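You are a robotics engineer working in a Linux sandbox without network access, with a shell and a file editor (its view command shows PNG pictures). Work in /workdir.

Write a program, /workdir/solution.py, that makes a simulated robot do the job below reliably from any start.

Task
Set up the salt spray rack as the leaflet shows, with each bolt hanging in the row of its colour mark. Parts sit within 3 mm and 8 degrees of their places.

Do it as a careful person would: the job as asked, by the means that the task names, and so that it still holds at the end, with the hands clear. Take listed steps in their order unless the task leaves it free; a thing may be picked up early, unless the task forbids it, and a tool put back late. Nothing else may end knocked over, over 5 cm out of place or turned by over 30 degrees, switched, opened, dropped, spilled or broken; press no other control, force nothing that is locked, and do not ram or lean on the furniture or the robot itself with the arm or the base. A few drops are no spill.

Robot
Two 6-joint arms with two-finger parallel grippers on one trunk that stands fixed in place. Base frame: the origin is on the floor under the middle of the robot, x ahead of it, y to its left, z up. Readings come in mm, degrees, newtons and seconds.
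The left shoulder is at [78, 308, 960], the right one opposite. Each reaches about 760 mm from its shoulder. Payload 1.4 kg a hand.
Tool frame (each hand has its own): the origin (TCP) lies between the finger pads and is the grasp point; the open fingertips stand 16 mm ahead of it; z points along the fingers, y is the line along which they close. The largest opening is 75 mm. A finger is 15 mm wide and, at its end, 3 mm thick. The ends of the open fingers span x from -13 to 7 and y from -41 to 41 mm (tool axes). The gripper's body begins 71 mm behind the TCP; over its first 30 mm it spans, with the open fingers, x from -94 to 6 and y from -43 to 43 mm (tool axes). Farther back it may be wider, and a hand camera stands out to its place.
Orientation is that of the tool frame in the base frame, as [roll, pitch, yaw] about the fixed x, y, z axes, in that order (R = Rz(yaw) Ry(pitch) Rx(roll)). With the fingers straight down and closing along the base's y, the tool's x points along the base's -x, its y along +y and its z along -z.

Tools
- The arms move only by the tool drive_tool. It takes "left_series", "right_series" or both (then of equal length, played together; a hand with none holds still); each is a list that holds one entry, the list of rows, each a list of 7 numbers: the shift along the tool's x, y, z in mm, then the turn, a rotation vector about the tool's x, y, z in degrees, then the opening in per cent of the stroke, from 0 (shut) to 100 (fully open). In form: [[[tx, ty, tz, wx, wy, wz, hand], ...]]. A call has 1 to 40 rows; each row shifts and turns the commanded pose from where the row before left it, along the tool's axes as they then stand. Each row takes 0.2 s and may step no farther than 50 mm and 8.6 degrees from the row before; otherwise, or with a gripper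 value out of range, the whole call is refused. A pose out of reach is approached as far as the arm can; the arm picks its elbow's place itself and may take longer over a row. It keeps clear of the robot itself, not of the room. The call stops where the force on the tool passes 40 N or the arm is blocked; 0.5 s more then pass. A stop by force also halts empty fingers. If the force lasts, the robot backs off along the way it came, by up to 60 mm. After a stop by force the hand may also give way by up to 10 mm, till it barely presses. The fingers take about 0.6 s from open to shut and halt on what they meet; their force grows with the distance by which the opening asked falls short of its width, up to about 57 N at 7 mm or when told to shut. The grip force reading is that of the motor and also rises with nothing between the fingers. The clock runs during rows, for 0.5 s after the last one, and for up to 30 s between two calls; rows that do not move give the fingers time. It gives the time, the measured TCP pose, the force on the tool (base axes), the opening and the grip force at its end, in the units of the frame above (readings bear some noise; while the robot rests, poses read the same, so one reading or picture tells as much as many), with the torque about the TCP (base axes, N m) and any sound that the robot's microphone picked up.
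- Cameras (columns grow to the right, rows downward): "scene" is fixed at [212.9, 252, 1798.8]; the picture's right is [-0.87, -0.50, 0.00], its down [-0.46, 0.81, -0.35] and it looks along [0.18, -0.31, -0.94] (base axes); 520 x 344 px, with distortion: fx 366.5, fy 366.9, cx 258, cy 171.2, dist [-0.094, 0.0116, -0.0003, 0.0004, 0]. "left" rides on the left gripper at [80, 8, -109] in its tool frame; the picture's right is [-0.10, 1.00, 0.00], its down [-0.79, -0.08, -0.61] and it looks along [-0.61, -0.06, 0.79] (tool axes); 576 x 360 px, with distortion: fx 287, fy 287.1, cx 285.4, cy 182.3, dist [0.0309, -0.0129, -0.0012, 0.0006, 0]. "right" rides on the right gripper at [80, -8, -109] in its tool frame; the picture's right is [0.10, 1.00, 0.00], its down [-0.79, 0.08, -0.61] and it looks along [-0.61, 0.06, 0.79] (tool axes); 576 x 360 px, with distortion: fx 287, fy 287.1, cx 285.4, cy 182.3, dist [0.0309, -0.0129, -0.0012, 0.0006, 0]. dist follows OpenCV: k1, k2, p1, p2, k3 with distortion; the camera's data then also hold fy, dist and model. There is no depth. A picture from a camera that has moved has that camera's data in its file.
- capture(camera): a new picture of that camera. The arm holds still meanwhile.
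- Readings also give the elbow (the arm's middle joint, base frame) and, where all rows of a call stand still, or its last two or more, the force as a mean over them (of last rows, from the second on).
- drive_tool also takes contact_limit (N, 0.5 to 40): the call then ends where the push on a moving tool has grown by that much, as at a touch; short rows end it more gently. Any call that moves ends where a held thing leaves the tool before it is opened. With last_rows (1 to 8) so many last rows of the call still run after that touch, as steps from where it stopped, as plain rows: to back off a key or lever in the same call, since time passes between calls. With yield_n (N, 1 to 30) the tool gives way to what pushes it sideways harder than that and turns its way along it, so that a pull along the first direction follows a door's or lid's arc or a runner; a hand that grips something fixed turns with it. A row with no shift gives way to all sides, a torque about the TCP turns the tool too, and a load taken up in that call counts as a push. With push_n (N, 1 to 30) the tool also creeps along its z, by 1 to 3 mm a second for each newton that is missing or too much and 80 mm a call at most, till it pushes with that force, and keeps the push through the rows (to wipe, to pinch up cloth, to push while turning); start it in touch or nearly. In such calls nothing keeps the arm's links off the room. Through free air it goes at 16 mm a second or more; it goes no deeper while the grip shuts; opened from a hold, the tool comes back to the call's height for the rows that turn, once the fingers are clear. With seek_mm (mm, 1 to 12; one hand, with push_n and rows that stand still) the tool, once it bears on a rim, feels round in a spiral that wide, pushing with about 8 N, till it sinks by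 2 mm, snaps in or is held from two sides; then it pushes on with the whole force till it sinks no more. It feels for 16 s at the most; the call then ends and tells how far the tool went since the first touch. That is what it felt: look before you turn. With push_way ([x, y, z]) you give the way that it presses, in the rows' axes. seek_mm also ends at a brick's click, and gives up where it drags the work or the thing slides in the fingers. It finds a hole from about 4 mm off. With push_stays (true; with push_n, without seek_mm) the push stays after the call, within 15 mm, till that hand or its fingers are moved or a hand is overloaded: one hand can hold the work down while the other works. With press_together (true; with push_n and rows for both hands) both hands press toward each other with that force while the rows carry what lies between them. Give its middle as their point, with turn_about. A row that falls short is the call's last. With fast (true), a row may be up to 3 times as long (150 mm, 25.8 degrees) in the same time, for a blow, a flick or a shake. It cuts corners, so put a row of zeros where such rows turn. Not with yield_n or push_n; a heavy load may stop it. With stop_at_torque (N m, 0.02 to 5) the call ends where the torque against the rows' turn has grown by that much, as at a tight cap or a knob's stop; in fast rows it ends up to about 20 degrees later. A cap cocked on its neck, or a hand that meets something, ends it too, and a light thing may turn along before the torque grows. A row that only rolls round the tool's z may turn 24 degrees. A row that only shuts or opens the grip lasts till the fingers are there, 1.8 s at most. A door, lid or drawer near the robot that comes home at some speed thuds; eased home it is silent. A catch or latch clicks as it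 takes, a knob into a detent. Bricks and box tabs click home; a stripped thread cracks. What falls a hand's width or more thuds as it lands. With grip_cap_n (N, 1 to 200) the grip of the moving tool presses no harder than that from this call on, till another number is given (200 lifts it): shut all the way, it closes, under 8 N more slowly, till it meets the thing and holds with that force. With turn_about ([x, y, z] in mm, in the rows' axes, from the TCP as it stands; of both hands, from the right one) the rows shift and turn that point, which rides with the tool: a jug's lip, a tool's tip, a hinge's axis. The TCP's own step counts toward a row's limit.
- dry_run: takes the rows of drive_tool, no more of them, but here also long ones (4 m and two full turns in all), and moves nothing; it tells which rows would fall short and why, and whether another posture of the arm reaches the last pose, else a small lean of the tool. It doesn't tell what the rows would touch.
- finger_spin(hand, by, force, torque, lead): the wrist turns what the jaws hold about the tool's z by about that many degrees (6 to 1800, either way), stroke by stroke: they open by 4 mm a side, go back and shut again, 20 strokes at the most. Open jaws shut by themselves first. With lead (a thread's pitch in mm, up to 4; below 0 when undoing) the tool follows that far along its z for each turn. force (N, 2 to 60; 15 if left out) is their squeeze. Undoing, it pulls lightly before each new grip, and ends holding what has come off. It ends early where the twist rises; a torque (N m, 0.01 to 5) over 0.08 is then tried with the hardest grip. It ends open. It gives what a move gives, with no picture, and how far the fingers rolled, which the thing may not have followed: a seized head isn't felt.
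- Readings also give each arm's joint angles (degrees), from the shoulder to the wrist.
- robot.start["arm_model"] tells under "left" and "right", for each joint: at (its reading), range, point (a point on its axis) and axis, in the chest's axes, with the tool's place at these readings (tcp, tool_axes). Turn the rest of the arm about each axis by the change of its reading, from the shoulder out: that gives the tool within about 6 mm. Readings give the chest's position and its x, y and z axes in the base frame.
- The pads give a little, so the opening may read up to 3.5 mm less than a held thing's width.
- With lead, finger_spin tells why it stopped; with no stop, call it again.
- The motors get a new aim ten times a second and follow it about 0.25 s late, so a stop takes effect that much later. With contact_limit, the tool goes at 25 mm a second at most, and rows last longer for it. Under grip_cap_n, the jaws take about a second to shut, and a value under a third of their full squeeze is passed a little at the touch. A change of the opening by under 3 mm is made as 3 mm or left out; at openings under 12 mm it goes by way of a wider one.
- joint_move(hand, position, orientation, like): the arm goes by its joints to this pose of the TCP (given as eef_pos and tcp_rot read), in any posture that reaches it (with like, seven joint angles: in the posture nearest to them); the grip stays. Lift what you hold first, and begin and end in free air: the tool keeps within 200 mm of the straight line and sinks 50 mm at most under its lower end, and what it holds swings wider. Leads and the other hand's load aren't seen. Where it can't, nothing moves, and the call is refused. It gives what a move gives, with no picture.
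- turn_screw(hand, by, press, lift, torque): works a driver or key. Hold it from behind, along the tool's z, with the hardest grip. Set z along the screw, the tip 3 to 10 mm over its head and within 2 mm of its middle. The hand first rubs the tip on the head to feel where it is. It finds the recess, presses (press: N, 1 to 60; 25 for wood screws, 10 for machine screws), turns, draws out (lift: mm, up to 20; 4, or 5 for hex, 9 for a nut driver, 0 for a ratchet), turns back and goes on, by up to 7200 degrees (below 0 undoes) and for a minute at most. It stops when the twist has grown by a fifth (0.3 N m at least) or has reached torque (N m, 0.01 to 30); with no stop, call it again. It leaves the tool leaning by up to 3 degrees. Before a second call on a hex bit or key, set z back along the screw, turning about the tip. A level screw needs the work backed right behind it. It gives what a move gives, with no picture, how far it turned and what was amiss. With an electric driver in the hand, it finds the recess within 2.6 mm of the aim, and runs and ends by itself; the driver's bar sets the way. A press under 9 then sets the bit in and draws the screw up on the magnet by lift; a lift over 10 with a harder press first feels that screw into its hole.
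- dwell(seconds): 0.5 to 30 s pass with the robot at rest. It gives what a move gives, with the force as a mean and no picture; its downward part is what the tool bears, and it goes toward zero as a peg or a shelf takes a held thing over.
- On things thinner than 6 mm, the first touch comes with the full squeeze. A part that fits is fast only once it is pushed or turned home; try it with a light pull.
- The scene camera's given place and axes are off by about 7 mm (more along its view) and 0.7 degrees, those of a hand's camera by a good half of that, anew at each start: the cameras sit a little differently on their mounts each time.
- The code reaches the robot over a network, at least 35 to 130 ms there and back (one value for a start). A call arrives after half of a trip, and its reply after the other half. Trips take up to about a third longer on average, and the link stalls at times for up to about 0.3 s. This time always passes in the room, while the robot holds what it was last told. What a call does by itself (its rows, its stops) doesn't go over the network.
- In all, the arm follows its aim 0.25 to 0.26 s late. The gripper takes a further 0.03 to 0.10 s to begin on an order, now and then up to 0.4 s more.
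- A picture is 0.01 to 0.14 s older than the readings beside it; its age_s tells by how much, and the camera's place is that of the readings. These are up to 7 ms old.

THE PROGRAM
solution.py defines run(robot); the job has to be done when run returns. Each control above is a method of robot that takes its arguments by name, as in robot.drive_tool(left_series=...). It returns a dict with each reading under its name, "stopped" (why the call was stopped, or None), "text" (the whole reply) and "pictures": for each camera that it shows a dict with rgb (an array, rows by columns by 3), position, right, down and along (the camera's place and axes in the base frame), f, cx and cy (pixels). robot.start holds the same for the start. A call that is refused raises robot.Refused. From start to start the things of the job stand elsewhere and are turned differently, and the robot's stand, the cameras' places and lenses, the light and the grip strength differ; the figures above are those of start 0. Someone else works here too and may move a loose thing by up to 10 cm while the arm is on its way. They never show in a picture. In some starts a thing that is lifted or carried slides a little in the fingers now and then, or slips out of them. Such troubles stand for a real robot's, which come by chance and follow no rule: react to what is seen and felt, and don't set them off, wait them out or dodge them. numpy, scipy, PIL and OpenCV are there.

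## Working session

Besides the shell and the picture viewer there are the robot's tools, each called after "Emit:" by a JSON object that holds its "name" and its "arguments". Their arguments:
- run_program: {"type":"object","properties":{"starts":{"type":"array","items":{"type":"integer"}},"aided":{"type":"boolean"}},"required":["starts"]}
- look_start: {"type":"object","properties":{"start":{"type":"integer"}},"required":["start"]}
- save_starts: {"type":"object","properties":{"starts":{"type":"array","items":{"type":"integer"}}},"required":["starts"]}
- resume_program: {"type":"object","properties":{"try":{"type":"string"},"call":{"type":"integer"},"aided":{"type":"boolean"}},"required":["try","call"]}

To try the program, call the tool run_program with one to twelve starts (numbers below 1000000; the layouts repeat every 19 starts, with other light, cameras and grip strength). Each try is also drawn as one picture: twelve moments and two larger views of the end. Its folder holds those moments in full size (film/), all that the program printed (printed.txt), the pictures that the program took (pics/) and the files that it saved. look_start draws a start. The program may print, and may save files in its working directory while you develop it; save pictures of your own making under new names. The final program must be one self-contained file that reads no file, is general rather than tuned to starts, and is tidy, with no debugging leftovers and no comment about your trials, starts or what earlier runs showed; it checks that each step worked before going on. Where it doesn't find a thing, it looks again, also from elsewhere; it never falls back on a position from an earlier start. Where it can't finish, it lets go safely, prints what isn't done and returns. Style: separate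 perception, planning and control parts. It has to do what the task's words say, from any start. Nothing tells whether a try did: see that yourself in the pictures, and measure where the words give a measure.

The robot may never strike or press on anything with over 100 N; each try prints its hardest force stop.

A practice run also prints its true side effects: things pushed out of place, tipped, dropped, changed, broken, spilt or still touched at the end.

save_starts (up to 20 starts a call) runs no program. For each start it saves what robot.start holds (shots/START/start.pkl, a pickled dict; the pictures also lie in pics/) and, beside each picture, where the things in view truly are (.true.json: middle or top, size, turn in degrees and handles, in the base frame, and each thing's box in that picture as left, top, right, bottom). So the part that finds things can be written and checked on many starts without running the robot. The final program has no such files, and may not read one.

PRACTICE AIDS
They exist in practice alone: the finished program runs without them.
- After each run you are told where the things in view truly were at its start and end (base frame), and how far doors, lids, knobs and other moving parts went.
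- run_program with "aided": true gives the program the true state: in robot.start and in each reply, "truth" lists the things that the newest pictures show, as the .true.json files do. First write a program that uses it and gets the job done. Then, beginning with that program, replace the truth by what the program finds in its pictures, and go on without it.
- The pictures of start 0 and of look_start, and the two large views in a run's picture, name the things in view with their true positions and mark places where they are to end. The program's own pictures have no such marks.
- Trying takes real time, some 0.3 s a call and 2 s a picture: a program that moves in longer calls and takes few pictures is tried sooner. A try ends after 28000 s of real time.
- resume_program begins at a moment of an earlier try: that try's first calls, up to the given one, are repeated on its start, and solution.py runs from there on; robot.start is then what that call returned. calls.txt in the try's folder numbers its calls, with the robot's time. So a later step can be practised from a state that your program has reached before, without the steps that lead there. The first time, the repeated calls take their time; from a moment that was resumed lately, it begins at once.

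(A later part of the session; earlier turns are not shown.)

```bash
cd /workdir; cat src/g_arm.py src/h_worker.py dev/ex5.py dev/debug.py dev/lib.py
```

```text
# ======================================================================================
# Control: one arm
# ======================================================================================

class Arm:
    """Drives one arm by joint readings, with its joints' friction allowed for."""

    FRICTION = vec(.27, .75, .45, .6, .42, .45)
    SHAKE = vec(.8, 1.8, 1.3, 1.6, 1.1, 1.1)

    def __init__(self, robot, name):
        self.robot, self.name = robot, name
        self.side = 1 if name == 'left' else -1
        self.kinematics = Kinematics(self.side)
        self.tracker = HandTracker(self.kinematics)
        self.friction, self.sag, self.lean = self.FRICTION.copy(), np.zeros(6), np.zeros(6)
        self.order = FULL_OPENING
        self._read(robot.start)
        self.command = self.joints

    def _read(self, reply):
        self.reply = reply
        turn = Rotation.from_euler('xyz', reply[self.name + '_tcp_rot'], degrees=True).as_matrix()
        self.reading = Pose(turn, reply[self.name + '_eef_pos'])
        self.joints = self.kinematics.inverse(self.reading)
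        if np.isnan(self.joints).any():
            self.joints = np.delete(reply[self.name + '_joint angles'], 2)
        self.opening = reply[self.name + '_opening']
        self.tracker.follow(self.joints, self.lean)

    @property
    def pose(self):
        """The true pose of the tool."""
        return self.tracker.pose()

    def play(self, commands, opening=None, **options):
        """Sends joint commands as rows, one after the other."""
        if opening is not None:
            self.order = float(np.clip(opening, 0, FULL_OPENING))
        rows, last = [], self.kinematics.forward(self.command)
        for command in commands:
            goal = self.kinematics.forward(command)
            twist = last.twist_to(goal)
            count = 1 + int(max(norm(twist[:3]) / 48, norm(twist[3:]) / 8.3))
            for _ in range(count):
                rows.append([float(v) for v in (*(twist.reshape(2, 3) @ last.R / count).ravel(),
                                                self.order / FULL_OPENING * 100)])
                last = last.moved(twist / count)
        self.command = commands[-1]
        for first in range(0, len(rows), 40):
            self._read(self.robot.drive_tool(**{self.name + '_series': [rows[first:first + 40]]}, **options))
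            if self.reply['stopped']:
                self.command = self.joints
                return self.reply['stopped']
        return None

    def travel(self, waypoints, opening, speed=36.):
        """Follows straight joint lines at an eased pace (speed in mm a row)."""
        dense = np.vstack([joint_line(a, b, .5) for a, b in zip(waypoints, waypoints[1:])])
        tool = self.kinematics.forward(dense)
        turning = np.maximum(angle(tool.axis[1:], tool.axis[:-1]), angle(tool.R[1:, :, 0], tool.R[:-1, :, 0]))
        length = np.append(0, np.cumsum(np.maximum(norm(np.diff(tool.p, axis=0)), 5 * turning) + 1e-6))
        count = 2 + int(length[-1] / speed)
        pace = np.minimum(1, np.minimum(np.arange(count) + 1, count - np.arange(count)) / 2.5)
        marks = np.cumsum(pace) / pace.sum() * length[-1]
        return self.trace(np.column_stack([np.interp(marks, length, column) for column in dense.T]), opening)

    def trace(self, path, opening=None):
        """Follows joint readings row by row, leading each joint by its friction."""
        commands, at = [], self.joints
        for goal in path:
            moving = abs(goal - at) > .08
            self.lean = np.where(moving, np.sign(goal - at), self.lean if commands else 0)
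            at = np.where(moving, goal, at)
            commands.append(goal - self.sag + self.lean * self.friction)
        return self.play(commands, opening)

    def settle(self, goal):
        """Shakes the joints, ever less, into the middle of their friction bands about the goal."""
        swings = [goal - self.sag + self.SHAKE * size * (-1) ** i for i, size in enumerate(np.linspace(1, .3, 6))]
        self.lean = np.zeros(6)
        stopped = self.play(swings + [goal - self.sag])
        if not stopped:
            self.sag += .7 * (self.joints - goal)
        return stopped

    def grip(self, opening, force=200):
        """Opens or shuts the fingers, pressing with that force at the most."""
        return self.play([self.command] * 2, opening, grip_cap_n=force)


# ======================================================================================
# Control: one hand at work
# ======================================================================================

class Worker:
    """An arm with its camera: looks, takes and sets down. held is the part in the hand, posed in the tool frame."""

    def __init__(self, robot, name, world):
        self.robot, self.world = robot, world
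        self.arm = Arm(robot, name)
        self.tracker = self.arm.tracker
        self.camera = HandCamera(self.tracker)
        self.held = self.sample = None
        self.rng = np.random.default_rng(1)

    def picture(self):
        return self.robot.capture(camera=self.arm.name)['pictures'][self.arm.name]

    def carried(self):
        """The held part as a body in the room, in a list."""
        return [Part(self.held.kind, self.arm.pose @ self.held.pose, self.held.finish)] if self.held else []

    def calibrate(self):
        shots = []
        for opening in (FULL_OPENING, 40, 0):
            self.arm.grip(opening)
            shots.append((self.picture(), self.arm.opening))
        self.camera.calibrate(shots, self.arm.reading)
        self.sample = View(shots[-1][0])
        self.sample.pose = self.camera.mount
        self.sample.free &= ~self.sample.cover([Body(hand_shape(0), Pose())], 3)

    def look(self):
        """A view with its true pose; view.placed tells whether landmarks were seen in it."""
        before = self.arm.pose  # DEBUG
        view, view.placed = self.camera.locate(self.picture(), self.arm.opening, self.world.fixtures,
                                               self.world.others() + self.carried())
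        note('look', self, view, round(view.fit.share, 2), round(view.fit.visible), before.twist_to(self.arm.pose))  # DEBUG
        return view

    def go(self, joints, opening=None):
        """Travels to joint readings by a clear route."""
        if self.tracker.kinematics.slack(joints) < 0:
            raise Trouble('a place is out of reach')
        opening = self.arm.order if opening is None else opening
        probes = hand_probes(max(self.arm.opening, opening), self.arm.side)
        load = self.held.pose(self.held.kind.skin[::4]) if self.held else None
        route = plan_route(self.world.relief(), self.tracker, self.arm.joints, joints, probes, load)
        if route is None:
            raise Trouble('no clear route')
        self.check(self.arm.travel(route, opening))

    def slide(self, goal, step=10.):
        """Moves the tool straight to a true pose."""
        start = self.arm.pose
        twist = start.twist_to(goal)
        shares = np.linspace(0, 1, 2 + int(max(norm(twist[:3]), 4 * norm(twist[3:])) / step))[1:]
        path = np.array([self.tracker.readings(start.moved(share * twist)) for share in shares])
        if not np.isfinite(path).all():
            raise Trouble('a place is out of reach')
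        self.check(self.arm.trace(path))

    @staticmethod
    def check(stopped):
        if stopped:
            raise Trouble(f'a move was stopped: {stopped}')

    def survey(self, targets, limit, near=330.):
        """Views of the targets from several sides."""
        sample, views = self.sample, []
        if sample is None:
            self.calibrate()
        for joints in plan_views(self.world, self.tracker, self.sample, targets, limit, self.rng, near):
            try:
                self.go(joints, 0)
            except Trouble:
                continue
            views.append(self.look())
        return [view for view in views if view.placed]

    def inspect(self, view):
        """Finds how the held part sits in the fingers."""
        tool, kind = view.pose @ self.camera.mount.inv(), self.held.kind
        grip = tool(vec(0, 0, 9))
        back = (tool @ self.held.pose).inv()
        shape_at = Pose((tool @ self.held.pose).R, grip)
        offset = Pose(None, -back(grip))
        belief = information((1.5, .4, 1.5), (.7, 5, 1.5), tool.R)
        fit = fit_body(kind.shape, shape_at, [view], belief, offset=offset)
        pose = tool.inv() @ fit.pose @ offset
        print('    inspect', round(fit.share, 2), round(fit.visible), self.held.pose.twist_to(pose))  # DEBUG
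        if fit.share < .3:
            raise Trouble('the held part does not show')
        self.held.pose = pose

    def pick(self, part, hop):
        world, arm = self.world, self.arm
        tool = part.pose @ hop.hold
        self.go(self.tracker.readings(tool.shifted(-STAND_OFF * tool.axis)), min(hop.width + PICK_PLAY, FULL_OPENING))
        if not world.refit(part, [self.look()]):
            world.parts.remove(part)
            raise Trouble(f'the {part.kind.name} is not where it was')
        tool = part.pose @ hop.hold
        self.slide(tool.shifted(-12 * tool.axis), 14)
        self.slide(tool, 6)
        print('    at grip', (arm.pose.twist_to(tool).reshape(2, 3) @ tool.R).ravel())  # DEBUG
        held = Part(part.kind, arm.pose.inv() @ part.pose, part.finish)
        arm.grip(0, part.kind.force)
        print('    gripped', arm.opening, arm.reply[arm.name + '_finger_force'], (arm.pose.twist_to(tool).reshape(2, 3) @ tool.R).ravel())  # DEBUG
        if not hop.width - 5 < arm.opening < hop.width + 4:
            raise Trouble(f'the fingers missed the {part.kind.name}')
        held.pose = Pose(hop.hold.inv().R, hop.hold.inv().p + (held.pose(hop.hold.p)) * [1, 0, 1])
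        rise = way_out(world.relief(part), part)
        world.parts.remove(part)
        self.held = held
        self.slide(arm.pose.shifted(rise * UP))
        self.inspect(self.look())

    def put(self, site):
        world, arm = self.world, self.arm
        spin = plan_put(world.relief(), self.tracker, self.held, arm.opening, site)
        if spin is None:
            raise Trouble('the hand does not fit there')

        def tool_at(height):
            return (site.pose @ spin).shifted(height * UP) @ self.held.pose.inv()

        self.go(self.tracker.readings(tool_at(site.depth + 14)))
        insert(self, site, spin, tool_at)
        part = self.carried()[0]
        part.pose = site.lands or site.pose @ spin
        arm.grip(arm.opening + RELEASE_PLAY + 2)
        self.held = None
        world.parts.append(part)
        self.slide(arm.pose.shifted(-STAND_OFF * arm.pose.axis), 14)
        world.refit(part, [self.look()], (1, 1, 2), (3, 3, 5))
        print('    placed', site.error(part))  # DEBUG
        return part

def insert(self, site, spin, tool_at):
    arm, world = self.arm, self.world
    def err(h):
        return (arm.pose @ self.held.pose).twist_to((site.pose @ spin).shifted(h * UP))
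    self.slide(tool_at(site.depth + 7), 5)
    for i in range(4):
        view = self.look(); self.inspect(view)
        if i == 0: world.refit(site.carrier, [view], (.7, .7, .2), (.05, .05, .3), self.carried())
        e = err(site.depth + 7); print('    hover', e, arm.sag)
        if norm(e[:2]) < .6: break
        arm.settle(self.tracker.readings(tool_at(site.depth + 7)))
        print('    settled', err(site.depth + 7))
    for h in (site.depth + 2, site.depth - 3, site.depth - 8):
        self.slide(tool_at(h), 2.5)
        print('    down', h, err(h), np.array(arm.reply[arm.name + '_wrist_force']))
    if err(site.depth)[2] < 3:
        view = self.look(); self.inspect(view); print('    stuck', err(site.depth))
        way = arm.reading.R.T @ -UP
        r = self.robot.drive_tool(**{arm.name + '_series': [[[0, 0, 0, 0, 0, 0, 0]] * 2]}, push_n=4, seek_mm=4, push_way=[float(v) for v in way])
        t = arm.reply['time_s']; arm._read(r); arm.command = arm.joints - arm.sag
        print('    seek', r['time_s'] - t, r['text'][:420].replace('\n', ' '), err(0))
    if err(site.depth)[2] > 3:
        self.slide(tool_at(0 if site.slide == 0 else 2), 8)
        print('    home', err(0), np.array(arm.reply[arm.name + '_wrist_force']))

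def run(robot):
    world = World(find_board(View(robot.start['pictures']['scene'])))
    L, R = Worker(robot, 'left', world), Worker(robot, 'right', world)
    for w in (L, R):
        w.go(w.tracker.kinematics.inverse(Pose(tool_turn(0, 5), (300, 430 * w.arm.side, 990))))
    vs = L.survey(world.board(grid(-100, 100, -100, 380, 775, 40).reshape(-1, 3)), 4)
    print(L.camera.mount.p)
    posts = world.parts[:4]; deck = world.parts[4]
    for p in world.parts: world.refit(p, vs, (2, 2, 2), (2, 2, 3))
    sites = [Site(world.base, Pose(None, (x, y, BASE_Z - 10)), 10) for x, y in POST_HOLES]
    for part, site in list(zip(posts, sites)) + [(deck, Site(world.base, Pose(None, (0, DECK_Y, DECK_Z)), 10))]:
        hop = plan_hop(world, [L.tracker], part, site)
        L.pick(part, hop); L.put(hop.site)


import pickle, time
np.set_printoptions(precision=2, suppress=True, linewidth=170)
COUNT = [0]
def note(tag, worker, view, *values):
    COUNT[0] += 1
    print('   ', tag, COUNT[0], worker.arm.name[0], 't', worker.arm.reply['time_s'], *values)
    with open(f'v{COUNT[0]:03d}.pkl', 'wb') as f:
        pickle.dump(dict(rgb=cv2.imencode('.png', view.rgb)[1], focal=view.focal, centre=view.centre, R=view.pose.R, p=view.pose.p, board=(worker.world.board.R, worker.world.board.p),
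                         mount=(worker.camera.mount.R, worker.camera.mount.p), opening=worker.arm.opening,
                         parts=[(p.kind.name, p.pose.R, p.pose.p) for p in worker.world.parts + worker.carried()]), f)
import glob,pickle,sys,os
SRC=''.join(open(f).read() for f in sorted(glob.glob('/workdir/src/*.py')))
open('/tmp/solmod.py','w').write(SRC); sys.path.insert(0,'/tmp')
from solmod import *
from mont import mont
np.set_printoptions(precision=2,suppress=True,linewidth=170)
def rpy(a): return Rotation.from_euler('xyz',a,degrees=True).as_matrix()
def overlay(v,P,sc=1,col=(0,0,255),im=None):
    if im is None: im=cv2.resize(v.rgb[...,::-1],None,fx=sc,fy=sc,interpolation=cv2.INTER_CUBIC)
    uv=v.project(P)
    for u in uv[v.lookup(v.free,uv)]: cv2.circle(im,tuple(np.round((u+.5)*sc-.5).astype(int)),0 if sc<2 else 1,col,-1)
    return im
def flip(im): return np.ascontiguousarray(im[::-1,::-1])
```

```bash
cd /workdir; cat dev/exlib.py dev/ex2.py dev/ex3.py; ls runs/004_start0 runs/005_start0 runs/007_start22 | head -80; cat runs/007_start22/printed.txt | head -150
```

```text
import pickle
np.set_printoptions(precision=2,suppress=True,linewidth=170)
def pose(r,h): return np.array(r[h+'_eef_pos']),rpy(r[h+'_tcp_rot'])
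class A:
    def __init__(s,robot,h):
        s.robot,s.h,s.r=robot,h,robot.start; s.p,s.R=pose(s.r,h); s.g=100; s.log=[]; s.shots=[]
    def path(s,poses,g=None,**kw):
        if g is not None: s.g=g
        rows=[]
        for p,R in poses:
            rows.append([float(v) for v in [*(s.R.T@(p-s.p)),*rotvec(s.R.T@R),s.g]]); s.p,s.R=np.array(p,float),R
        for i in range(0,len(rows),40):
            s.r=s.robot.drive_tool(**{s.h+'_series':[rows[i:i+40]]},**kw)
        s.log.append((s.p,s.R,{k:v for k,v in s.r.items() if k!='truth'}))
        if s.r['stopped']: print('STOP',s.r['stopped'])
    def go(s,p1,R1=None,g=None,step=30,deg=6,**kw):
        p1=np.array(p1,float); R1=s.R if R1 is None else R1
        q=ik(s.h,p1,R1)
        if q is None or abs(q[4])>87 or abs(q[6])>117: print('unreach',p1,q); return False
        w=rotvec(s.R.T@R1); n=int(max(1,np.ceil(np.linalg.norm(p1-s.p)/step),np.ceil(np.linalg.norm(w)/deg)))
        s.path([(s.p+(p1-s.p)*t,s.R@rot(w*t)) for t in np.arange(1,n+1)/n],g,**kw); return True
    def goq(s,q): return s.go(*fk(s.h,q))
    def snap(s,cam=None):
        c=s.robot.capture(camera=cam or s.h); s.shots.append((cam or s.h,c['pictures'][cam or s.h],s.r,c.get('truth')))
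def run(robot):
    a=A(robot,'right'); b=A(robot,'left')
    a.go([450,-250,920],tool_R(10,10))
    q0=ik('right',a.p,a.R)
    for j in (0,1,3,4,5,6):
        for d in [0.3,0.6,.9,1.2,1.5,1.8,1.5,1.2,.9,.6,.3,0,-.3,-.6,-.9,-1.2,-1.5,0]:
            q=q0.copy(); q[j]+=d*(1 if j<4 else 2); a.goq(q)
    for p,y,t in [([450,-350,920],0,0),([450,-200,920],0,0),([450,-100,920],0,5),([500,-100,900],25,15),([520,0,900],35,25),([400,-50,950],30,0),([400,-50,950],0,-5),([420,-150,950],60,0),([420,-300,950],60,0),([450,-300,950],-40,0),([480,-400,900],-20,10),([350,-300,900],0,-15),([520,-320,860],0,10),([500,-200,850],10,10),([500,-100,830],20,15),([500,-160,830],20,15),([300,-300,1000],0,0)]:
        if a.go(p,tool_R(y,t)): a.snap()
    for p,y,t in [([450,250,920],0,0),([450,150,920],0,0),([520,180,870],0,10),([450,180,880],0,-5),([420,200,880],-45,0),([420,200,880],45,0),([480,50,900],-20,15),([500,-20,850],-30,20),([450,0,950],-30,10),([450,100,950],-60,0),([500,180,900],-90,0),([300,400,1000],0,0)]:
        if b.go(p,tool_R(y,t)): b.snap()
    a.snap('scene')
    pickle.dump((a.log,a.shots,b.log,b.shots),open('ex.pkl','wb'))
def run(robot):
    a=A(robot,'right'); b=A(robot,'left')
    a.go([330,-330,900],tool_R(0,0))
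    for g in (100,70,45,20,0):
        a.go(a.p,g=g); a.snap()
    a.go(a.p,g=100)
    a.go([380,-50,950],tool_R(0,0))
    for p,y,t in [([340,130,1050],-85,45),([300,110,1000],-70,55),([260,60,1020],-45,55),([400,150,1000],-100,50)]:
        if b.go(p,tool_R(y,t)): b.snap()
    b.go([300,110,1000],tool_R(-70,55))
    a.go([380,-120,950],tool_R(-50,0)); b.snap()
    a.go([380,-120,950],tool_R(-80,0)); b.snap()
    a.go([330,-120,950],tool_R(100,0)); b.snap()
    b.go([300,400,1000],tool_R(0,0))
    a.go([480,-200,900],tool_R(10,15))
    n0=len(a.log)
    rng=np.random.default_rng(0)
    # repeated vertical approaches
    for k in range(6):
        a.go([480,-200,915]); a.go([480,-200,900],step=3)
    # decaying dither
    for k in range(8):
        p=np.array([480,-200,900.])+rng.uniform(-15,15,3); q=ik('right',p,a.R); R=a.R
        amp=np.array([.9,2,0,1.5,1.8,1.2,1.2])*[1,1,1,-1,1,1,1]
        a.path([fk('right',q+amp*f*(-1)**i) for i,f in enumerate(np.linspace(1,0.2,8))]+[(p,R)])
    # pulses
    for j,amps in ((0,(.4,.6,.8,1.)),(1,(1.2,1.5,1.8,2.2)),(3,(.8,1.1,1.4,1.8)),(4,(1,1.4,1.8,2.4)),(5,(.7,1,1.3,1.6))):
        for am in amps:
            for sg in (1,1,-1,-1):
                r=a.r; q=ik('right',np.array(r['right_eef_pos']),rpy(r['right_tcp_rot'])); q[3]-=.3
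                d=np.zeros(7); d[j]=am*sg
                a.path([fk('right',q),fk('right',q+d),fk('right',q)])
    pickle.dump((a.log[n0:],a.shots,b.log,b.shots),open('ex.pkl','wb'))
runs/004_start0:
calls.txt
ex.pkl
film
film.png
pics
printed.txt
solution.py

runs/005_start0:
calls.txt
ex.pkl
film
film.png
pics
printed.txt
solution.py

runs/007_start22:
calls.txt
film
film.png
pics
printed.txt
solution.py
v001.pkl
v002.pkl
v003.pkl
v004.pkl
v005.pkl
v006.pkl
v007.pkl
v008.pkl
v009.pkl
v010.pkl
v011.pkl
v012.pkl
v013.pkl
v014.pkl
v015.pkl
v016.pkl
v017.pkl
v018.pkl
v019.pkl
v020.pkl
v021.pkl
v022.pkl
v023.pkl
v024.pkl
v025.pkl
v026.pkl
v027.pkl
v028.pkl
v029.pkl
v030.pkl
v031.pkl
v032.pkl
v033.pkl
v034.pkl
v035.pkl
    look 1 l t 12.0 0.21 800 [0. 0. 0. 0. 0. 0.]
    look 2 l t 14.4 0.63 889 [-22.08  -6.64  -2.05   1.91   0.42  -2.48]
    look 3 l t 16.6 0.62 739 [ 3.73  2.06 -2.17  0.25  0.14  0.15]
    look 4 l t 18.8 0.63 1015 [ 0.48 -2.18  0.74 -0.02 -0.26 -0.12]
[  80.73    5.76 -107.86]
    refit post 0.55 173 [ 0.59  0.53 -0.62  0.04 -0.21  0.  ]
    refit post 0.56 177 [ 0.82  0.94 -0.57  0.3  -0.45  0.01]
    refit post 0.56 130 [ 0.72  0.67 -0.32  0.19 -0.49  0.01]
    refit post 0.55 77 [ 0.17  0.38 -0.51  0.11 -0.01  0.01]
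    refit deck 0.6 861 [ 0.47  0.25 -0.51 -0.01  0.05 -0.1 ]
  hop 2.3 direct 2.3 arm 1 [58.  6.  0. 16.  0.] 35 goal
    look 5 l t 21.8 0.63 790 [ 1.07 -0.42  2.2  -0.22 -0.26 -0.31]
    refit post 0.59 68 [ 0.8  -0.78 -0.02  0.01  0.22  0.01]
    at grip [-1.67 -2.61  0.65  0.3  -0.37  0.  ]
    gripped 14.6 58.1 [-1.89 -1.03  0.67 -0.02 -0.46 -0.15]
    look 6 l t 26.7 0.64 676 [ 0.7  -0.89  0.55 -0.04 -0.13 -0.2 ]
    inspect 0.58 61 [ 0.41 -0.32 -0.33  0.1   0.07 -0.3 ]
    look 7 l t 31.5 0.61 512 [ 2.92  2.07  1.98  0.36 -0.21  0.16]
    inspect 0.53 61 [ 0.2  -0.03 -0.13 -0.    0.23  0.02]
    refit base 0.53 172 [-0.03  0.03 -0.05 -0.01  0.01 -0.05]
    hover [-0.64 -4.85  1.12 -0.77 -0.26 -0.17] [0. 0. 0. 0. 0. 0.]
    settled [ 2.53  0.28 -0.15 -0.25 -0.2   0.37]
    look 8 l t 34.2 0.6 523 [0.33 0.3  0.39 0.04 0.03 0.07]
    inspect 0.53 61 [ 0.01  0.17 -0.12 -0.09  0.12  0.3 ]
    hover [ 2.15 -0.24 -0.63 -0.54 -0.14  0.5 ] [ 0.02 -0.07 -0.06  0.35  0.02 -0.16]
    settled [-1.11 -0.26  2.26 -0.03 -0.06 -0.06]
    look 9 l t 36.7 0.59 514 [-0.96 -0.29 -0.83  0.12  0.09 -0.1 ]
    inspect 0.53 61 [ 0.18  0.05 -0.09 -0.01  0.2   0.05]
    hover [ 0.06 -0.27  3.14 -0.33 -0.27  0.06] [-0.04  0.24 -0.31  0.34  0.   -0.18]
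    down 12 [ 0.02 -0.03  0.65 -0.11 -0.21 -0.29] [ 2.2 -1.2 -0.6]
    down 7 [-0.98  0.37  0.74  0.11  0.16  0.05] [ 4.1 -3.8  0.6]
    down 2 [-0.75 -0.07 -0.15  0.19  0.11 -0.18] [-2.6  3.3  0.7]
    home [-0.67  0.02 -2.29  0.12  0.19  0.14] [ 2.  -2.1  0.2]
    look 10 l t 42.7 0.61 575 [-0.22  0.15 -0.22  0.07  0.01 -0.04]
    refit post 0.56 76 [ 0.21  0.05  0.23  0.35  0.72 -0.  ]
    placed (np.float64(0.7501630638111022), np.float64(0.8029540916356788))
  hop 0.4 direct 0.4 arm 1 [58.  6.  0. 16.  0.] 15 goal
    look 11 l t 45.9 0.57 881 [ 0.37 -0.21  0.35 -0.22 -0.19  0.08]
    refit post 0.53 68 [ 0.57 -1.7  -0.14 -0.4   0.15 -0.14]
    at grip [-2.26  0.28 -0.32  0.19 -0.21  0.08]
    gripped 14.6 57.7 [-1.47  0.35 -0.65  0.17 -0.11 -0.02]
    look 12 l t 50.5 0.58 843 [ 0.55  0.48 -0.54 -0.02 -0.02  0.13]
    inspect 0.5 57 [ 0.5  -0.46  0.95  0.17  0.55 -0.02]
    look 13 l t 54.8 0.64 474 [ 0.32  0.18  0.37 -0.02 -0.08  0.07]
    inspect 0.52 58 [-0.06  0.1   0.35 -0.05 -0.25  0.01]
    refit base 0.63 239 [-0.07 -0.03 -0.01  0.01  0.    0.06]
    hover [-0.45  1.31 -4.29  0.43  0.82  0.11] [-0.04  0.24 -0.31  0.34  0.   -0.18]
    settled [-1.49 -1.12  1.97  0.13  0.23 -0.28]
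    look 14 l t 57.1 0.65 450 [-0.2   0.13 -0.1   0.04  0.01  0.03]
    inspect 0.49 58 [ 0.08  0.04  0.03 -0.03  0.05  0.05]
    hover [-1.23 -1.36  2.12  0.03  0.19 -0.27] [-0.08  0.1   0.22 -0.22 -0.04 -0.08]
    settled [ 1.93 -0.48 -2.05 -0.15 -0.16 -0.17]
    look 15 l t 59.4 0.64 477 [-0.53 -0.36 -0.09 -0.08  0.06 -0.05]
    inspect 0.5 58 [-0.16  0.05  0.18 -0.04  0.01  0.05]
    hover [ 2.34  0.03 -1.83 -0.12 -0.21 -0.07] [-0.02 -0.12  0.3   0.08  0.04  0.08]
    settled [-2.16  0.32  3.78 -0.16 -0.07  0.  ]
    look 16 l t 61.7 0.64 440 [ 0.09  0.09 -0.54  0.08 -0.01  0.04]
    inspect 0.52 58 [ 0.04 -0.02 -0.04  0.02  0.13 -0.02]
    hover [-2.2   0.13  4.3  -0.29 -0.19 -0.06] [-0.05  0.63 -0.53  0.26  0.09  0.03]
    settled [ 2.02 -1.78  1.73 -0.15 -0.36  0.1 ]
    down 12 [ 1.11 -0.73 -0.35  0.14 -0.17 -0.14] [ 2.8 -1.9  1. ]
    down 7 [ 0.06  0.14 -1.97  0.11  0.17  0.15] [-1.4  1.1  1.1]
    down 2 [-1.33  1.78 -2.9   0.41  0.58 -0.12] [ 5.2 -2.5  1.6]
    home [-1.72  1.09 -4.84  0.3   0.51  0.09] [-5.9  3.2 -0.5]
    look 17 l t 70.7 0.65 572 [0.08 0.29 0.22 0.01 0.01 0.02]
    refit post 0.42 78 [ 0.32 -0.08  0.18  0.5   0.95  0.01]
    placed (np.float64(1.0479580276712135), np.float64(1.073428505873001))
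  hop 0.8 direct 0.8 arm 1 [58.  6.  0. 16.  0.] 20 goal
    look 18 l t 73.5 0.62 648 [ 0.3  -0.16  0.64 -0.02 -0.13  0.03]
    refit post 0.56 70 [ 0.55 -0.78 -0.05 -0.22  0.17 -0.09]
    at grip [ 1.08  0.55  2.92 -0.16  0.18 -0.08]
    gripped 14.6 58.0 [ 1.01  0.05  2.84 -0.09  0.17 -0.17]
    look 19 l t 78.0 0.63 605 [ 0.16 -0.85  0.08 -0.14 -0.06 -0.11]
    inspect 0.54 62 [ 0.34  0.19  0.03 -0.14  0.19  0.24]
    look 20 l t 83.6 0.57 576 [ 0.06  0.22 -1.19  0.12 -0.02  0.08]
    inspect 0.39 62 [-0.09 -0.58  0.86  0.27 -0.21 -0.43]
    refit base 0.55 208 [ 0.01  0.05 -0.08  0.    0.01 -0.07]
    hover [ 1.97  0.22  1.72  0.4  -0.07 -0.37] [-0.11  0.55 -0.11  0.2   0.03 -0.08]
    settled [ 1.08  0.84 -2.11  0.35  0.11  0.05]
    look 21 l t 85.9 0.58 580 [-0.36  0.09 -0.57  0.16 -0.02 -0.01]
    inspect 0.42 62 [-0.13 -0.21  0.34  0.09  0.24 -0.15]
    hover [ 1.4   0.89 -1.26  0.12 -0.13 -0.06] [-0.14 -0.03  0.64 -0.21 -0.1   0.01]
    settled [-1.52  0.19  0.28 -0.14  0.11  0.  ]
    look 22 l t 88.2 0.58 580 [-0.5  -0.36  0.2  -0.07  0.03 -0.09]
    inspect 0.41 62 [-0.09 -0.03  0.3   0.01  0.14 -0.02]
    hover [-1.08  0.79  0.33 -0.16 -0.02  0.08] [-0.16  0.35 -0.03  0.11  0.01 -0.05]
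    settled [ 1.68 -0.39  2.14 -0.35 -0.1   0.24]
    look 23 l t 90.5 0.57 576 [ 0.23 -0.22  0.4  -0.04 -0.07  0.04]
    inspect 0.42 62 [-0.16 -0.08  0.09  0.03 -0.03 -0.04]
    hover [ 1.3   0.06  1.76 -0.26 -0.05  0.17] [-0.04  0.48  0.02  0.16  0.09 -0.13]
    settled [ 0.84  1.58 -1.64  0.35 -0.07 -0.15]
    down 12 [ 0.74 -0.88  0.98 -0.17  0.04  0.31] [ 1.8 -1.7  1.2]
    down 7 [ 1.37 -1.23 -0.94 -0.17 -0.08  0.15] [-3.7  4.5  1.5]
    down 2 [ 1.09 -1.17 -6.05 -0.1  -0.01  0.05] [ 2.  -2.6  4.2]
    look 24 l t 96.3 0.56 567 [-0.36 -0.28 -0.    0.01 -0.03 -0.04]
    inspect 0.34 62 [ 0.23 -0.08 -0.11  0.02  0.44 -0.01]
    stuck [ 1.64 -1.03  1.93 -0.41 -0.31  0.08]
    seek 3.799999999999997 time_s: 100.1 left_eef_pos: [412.4, -116.9, 827.9] left_tcp_rot: [-179.2, 21.3, 137.7] left_wrist_force: [-0.8, 1.0, 0.0] left_mean force: [-0.04, -0.19, 5.43] left_torque: [-0.01, 0.0, 0.01] left_opening: 14.4 left_finger_force: 58.6 left_joint angles: [49.8, 60.0, 0.0, 49.3, 49.5, 91.9, 7.0] left_elbow: [219.9, 110.0, 1091.9] right_eef_pos: [300.6, -428.9, 988.3] right_tcp_rot: [179.7, 4.3, -179.9] right_wrist_forc [-0.86  2.69  1.14  0.05  0.06  0.12]
    home [-0.79  2.42  1.6   0.2   0.07  0.05] [ 4.1 -5.6  0.2]
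    look 25 l t 103.1 0.6 629 [-0.71 -0.26 -0.45  0.05  0.02 -0.08]
    refit post 0.34 70 [-0.07 -0.4  -1.73  1.04  1.43  0.01]
    placed (np.float64(2.234867236602984), np.float64(1.7636645774138346))
  hop 0.2 direct 0.2 arm 1 [58.  6.  0. 16.  0.] 0 goal
    look 26 l t 107.3 0.57 500 [-0.07 -0.29  0.63 -0.1   0.02  0.11]
    refit post 0.38 58 [ 0.36 -0.25 -0.04 -0.19 -0.22  0.01]
    at grip [-1.   -1.74  0.44  0.57 -0.22  0.25]
    gripped 14.6 58.1 [-1.17 -0.88  0.04  0.37 -0.21  0.25]
    look 27 l t 112.2 0.59 474 [ 1.11  0.34  0.28 -0.02 -0.23  0.25]
    inspect 0.43 45 [-1.17 -0.53 -0.1   0.42 -0.85  0.1 ]
    look 28 l t 117.2 0.61 648 [ 0.5   0.27 -0.85 -0.11 -0.02  0.15]
    inspect 0.47 45 [-0.01  0.24 -0.11 -0.13 -0.09 -0.09]
    refit base 0.65 296 [-0.2  -0.05  0.05  0.01  0.   -0.  ]
    hover [ 1.72 -0.71  3.1  -0.23 -0.3  -0.36] [ 0.    0.32  0.1   0.09 -0.04  0.08]
    settled [-0.7  -1.8   3.   -0.23 -0.21 -0.09]
    look 29 l t 119.5 0.61 648 [-0.37 -0.02 -0.49  0.02  0.05 -0.11]
    inspect 0.46 45 [-0.01  0.12 -0.07 -0.09 -0.07 -0.03]
    hover [-0.37 -1.87  3.43 -0.26 -0.14 -0.01] [-0.13  0.62 -0.01  0.1  -0.04 -0.02]
    settled [-0.27  1.15  0.71  0.28  0.17 -0.  ]
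    look 30 l t 121.7 0.6 663 [-0.06 -0.16 -0.15  0.04 -0.04 -0.06]
    inspect 0.46 45 [ 0.05  0.14  0.05 -0.12  0.06 -0.02]
    hover [-0.32  1.14  0.91  0.11  0.25  0.03] [-0.11  0.48  0.33 -0.31 -0.13 -0.  ]
    settled [ 2.14 -0.67  0.9  -0.28 -0.19  0.02]
    look 31 l t 124.0 0.6 647 [-0.09 -0.04 -0.07 -0.03  0.03  0.01]
    inspect 0.48 45 [ 0.03 -0.08 -0.23  0.04 -0.14  0.03]
    hover [ 2.34 -0.56  0.73 -0.12 -0.15  0.04] [-0.01  0.42  0.63 -0.33 -0.05  0.09]
    settled [-3.17  0.09 -1.43  0.19  0.5  -0.25]
    down 12 [ 0.13 -0.41 -0.69 -0.01  0.08  0.11] [ 0.7 -0.9  1.1]
    down 7 [ 2.39 -1.77 -1.04 -0.23 -0.25 -0.05] [-5.8  4.1  0.5]
    down 2 [ 1.68 -0.96 -5.92 -0.1  -0.11 -0.06] [-1.7  1.4  4.6]
    look 32 l t 129.8 0.61 625 [ 0.27  0.74  0.16  0.08 -0.01  0.07]
    inspect 0.46 45 [ 0.28 -0.05 -0.23  0.04  0.07  0.01]
    stuck [ 1.61 -1.94  1.69 -0.2  -0.17 -0.12]
    seek 17.19999999999999 time_s: 147.0 left_eef_pos: [410.9, 36.4, 830.4] left_tcp_rot: [179.0, -0.9, 136.8] left_wrist_force: [-6.0, 5.2, 5.5] left_mean force: [-0.32, 0.23, 7.04] left_torque: [-0.03, -0.09, 0.02] left_opening: 14.6 left_finger_force: 58.1 left_joint angles: [37.9, 55.3, 0.0, 57.7, 67.8, 91.1, -5.4] left_elbow: [247.2, 155.2, 1110.1] right_eef_pos: [300.6, -428.7, 988.3] right_tcp_rot: [179.7, 4.3, -179.9] right_wrist_force [ 1.1  -2.34 -7.8  -0.23  0.54  0.71]
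    look 33 l t 149.2 0.59 639 [ 0.45 -1.93  0.28 -0.18 -0.28 -0.15]
    refit post 0.26 73 [ 1.79  0.87  0.04  1.89 -0.35 -0.01]
    placed (np.float64(0.0), np.float64(0.0))
  hop 2.0 direct 2.0 arm 1 [20.  8.  0. 50.  0.] 20 goal
    look 34 l t 152.5 0.57 105 [-0.05 -0.08 -0.4  -0.19  0.11  0.04]
    refit deck 0.51 326 [-0.13  0.15  0.32 -0.    0.03 -0.05]
    at grip [ 3.34  0.88 -2.77  0.05  0.47  0.03]
    gripped 49.6 57.9 [ 4.81  0.77 -3.09  0.03  0.58  0.21]
    look 35 l t 156.3 0.55 88 [-0.09 -0.86  0.24 -0.18  0.07 -0.09]
    inspect 0.18 312 [-1.23 -0.06  0.85  0.55 -1.47  0.43]
Traceback (most recent call last):
  File "solution.py", line 1688, in run
    L.pick(part, hop); L.put(hop.site)
```

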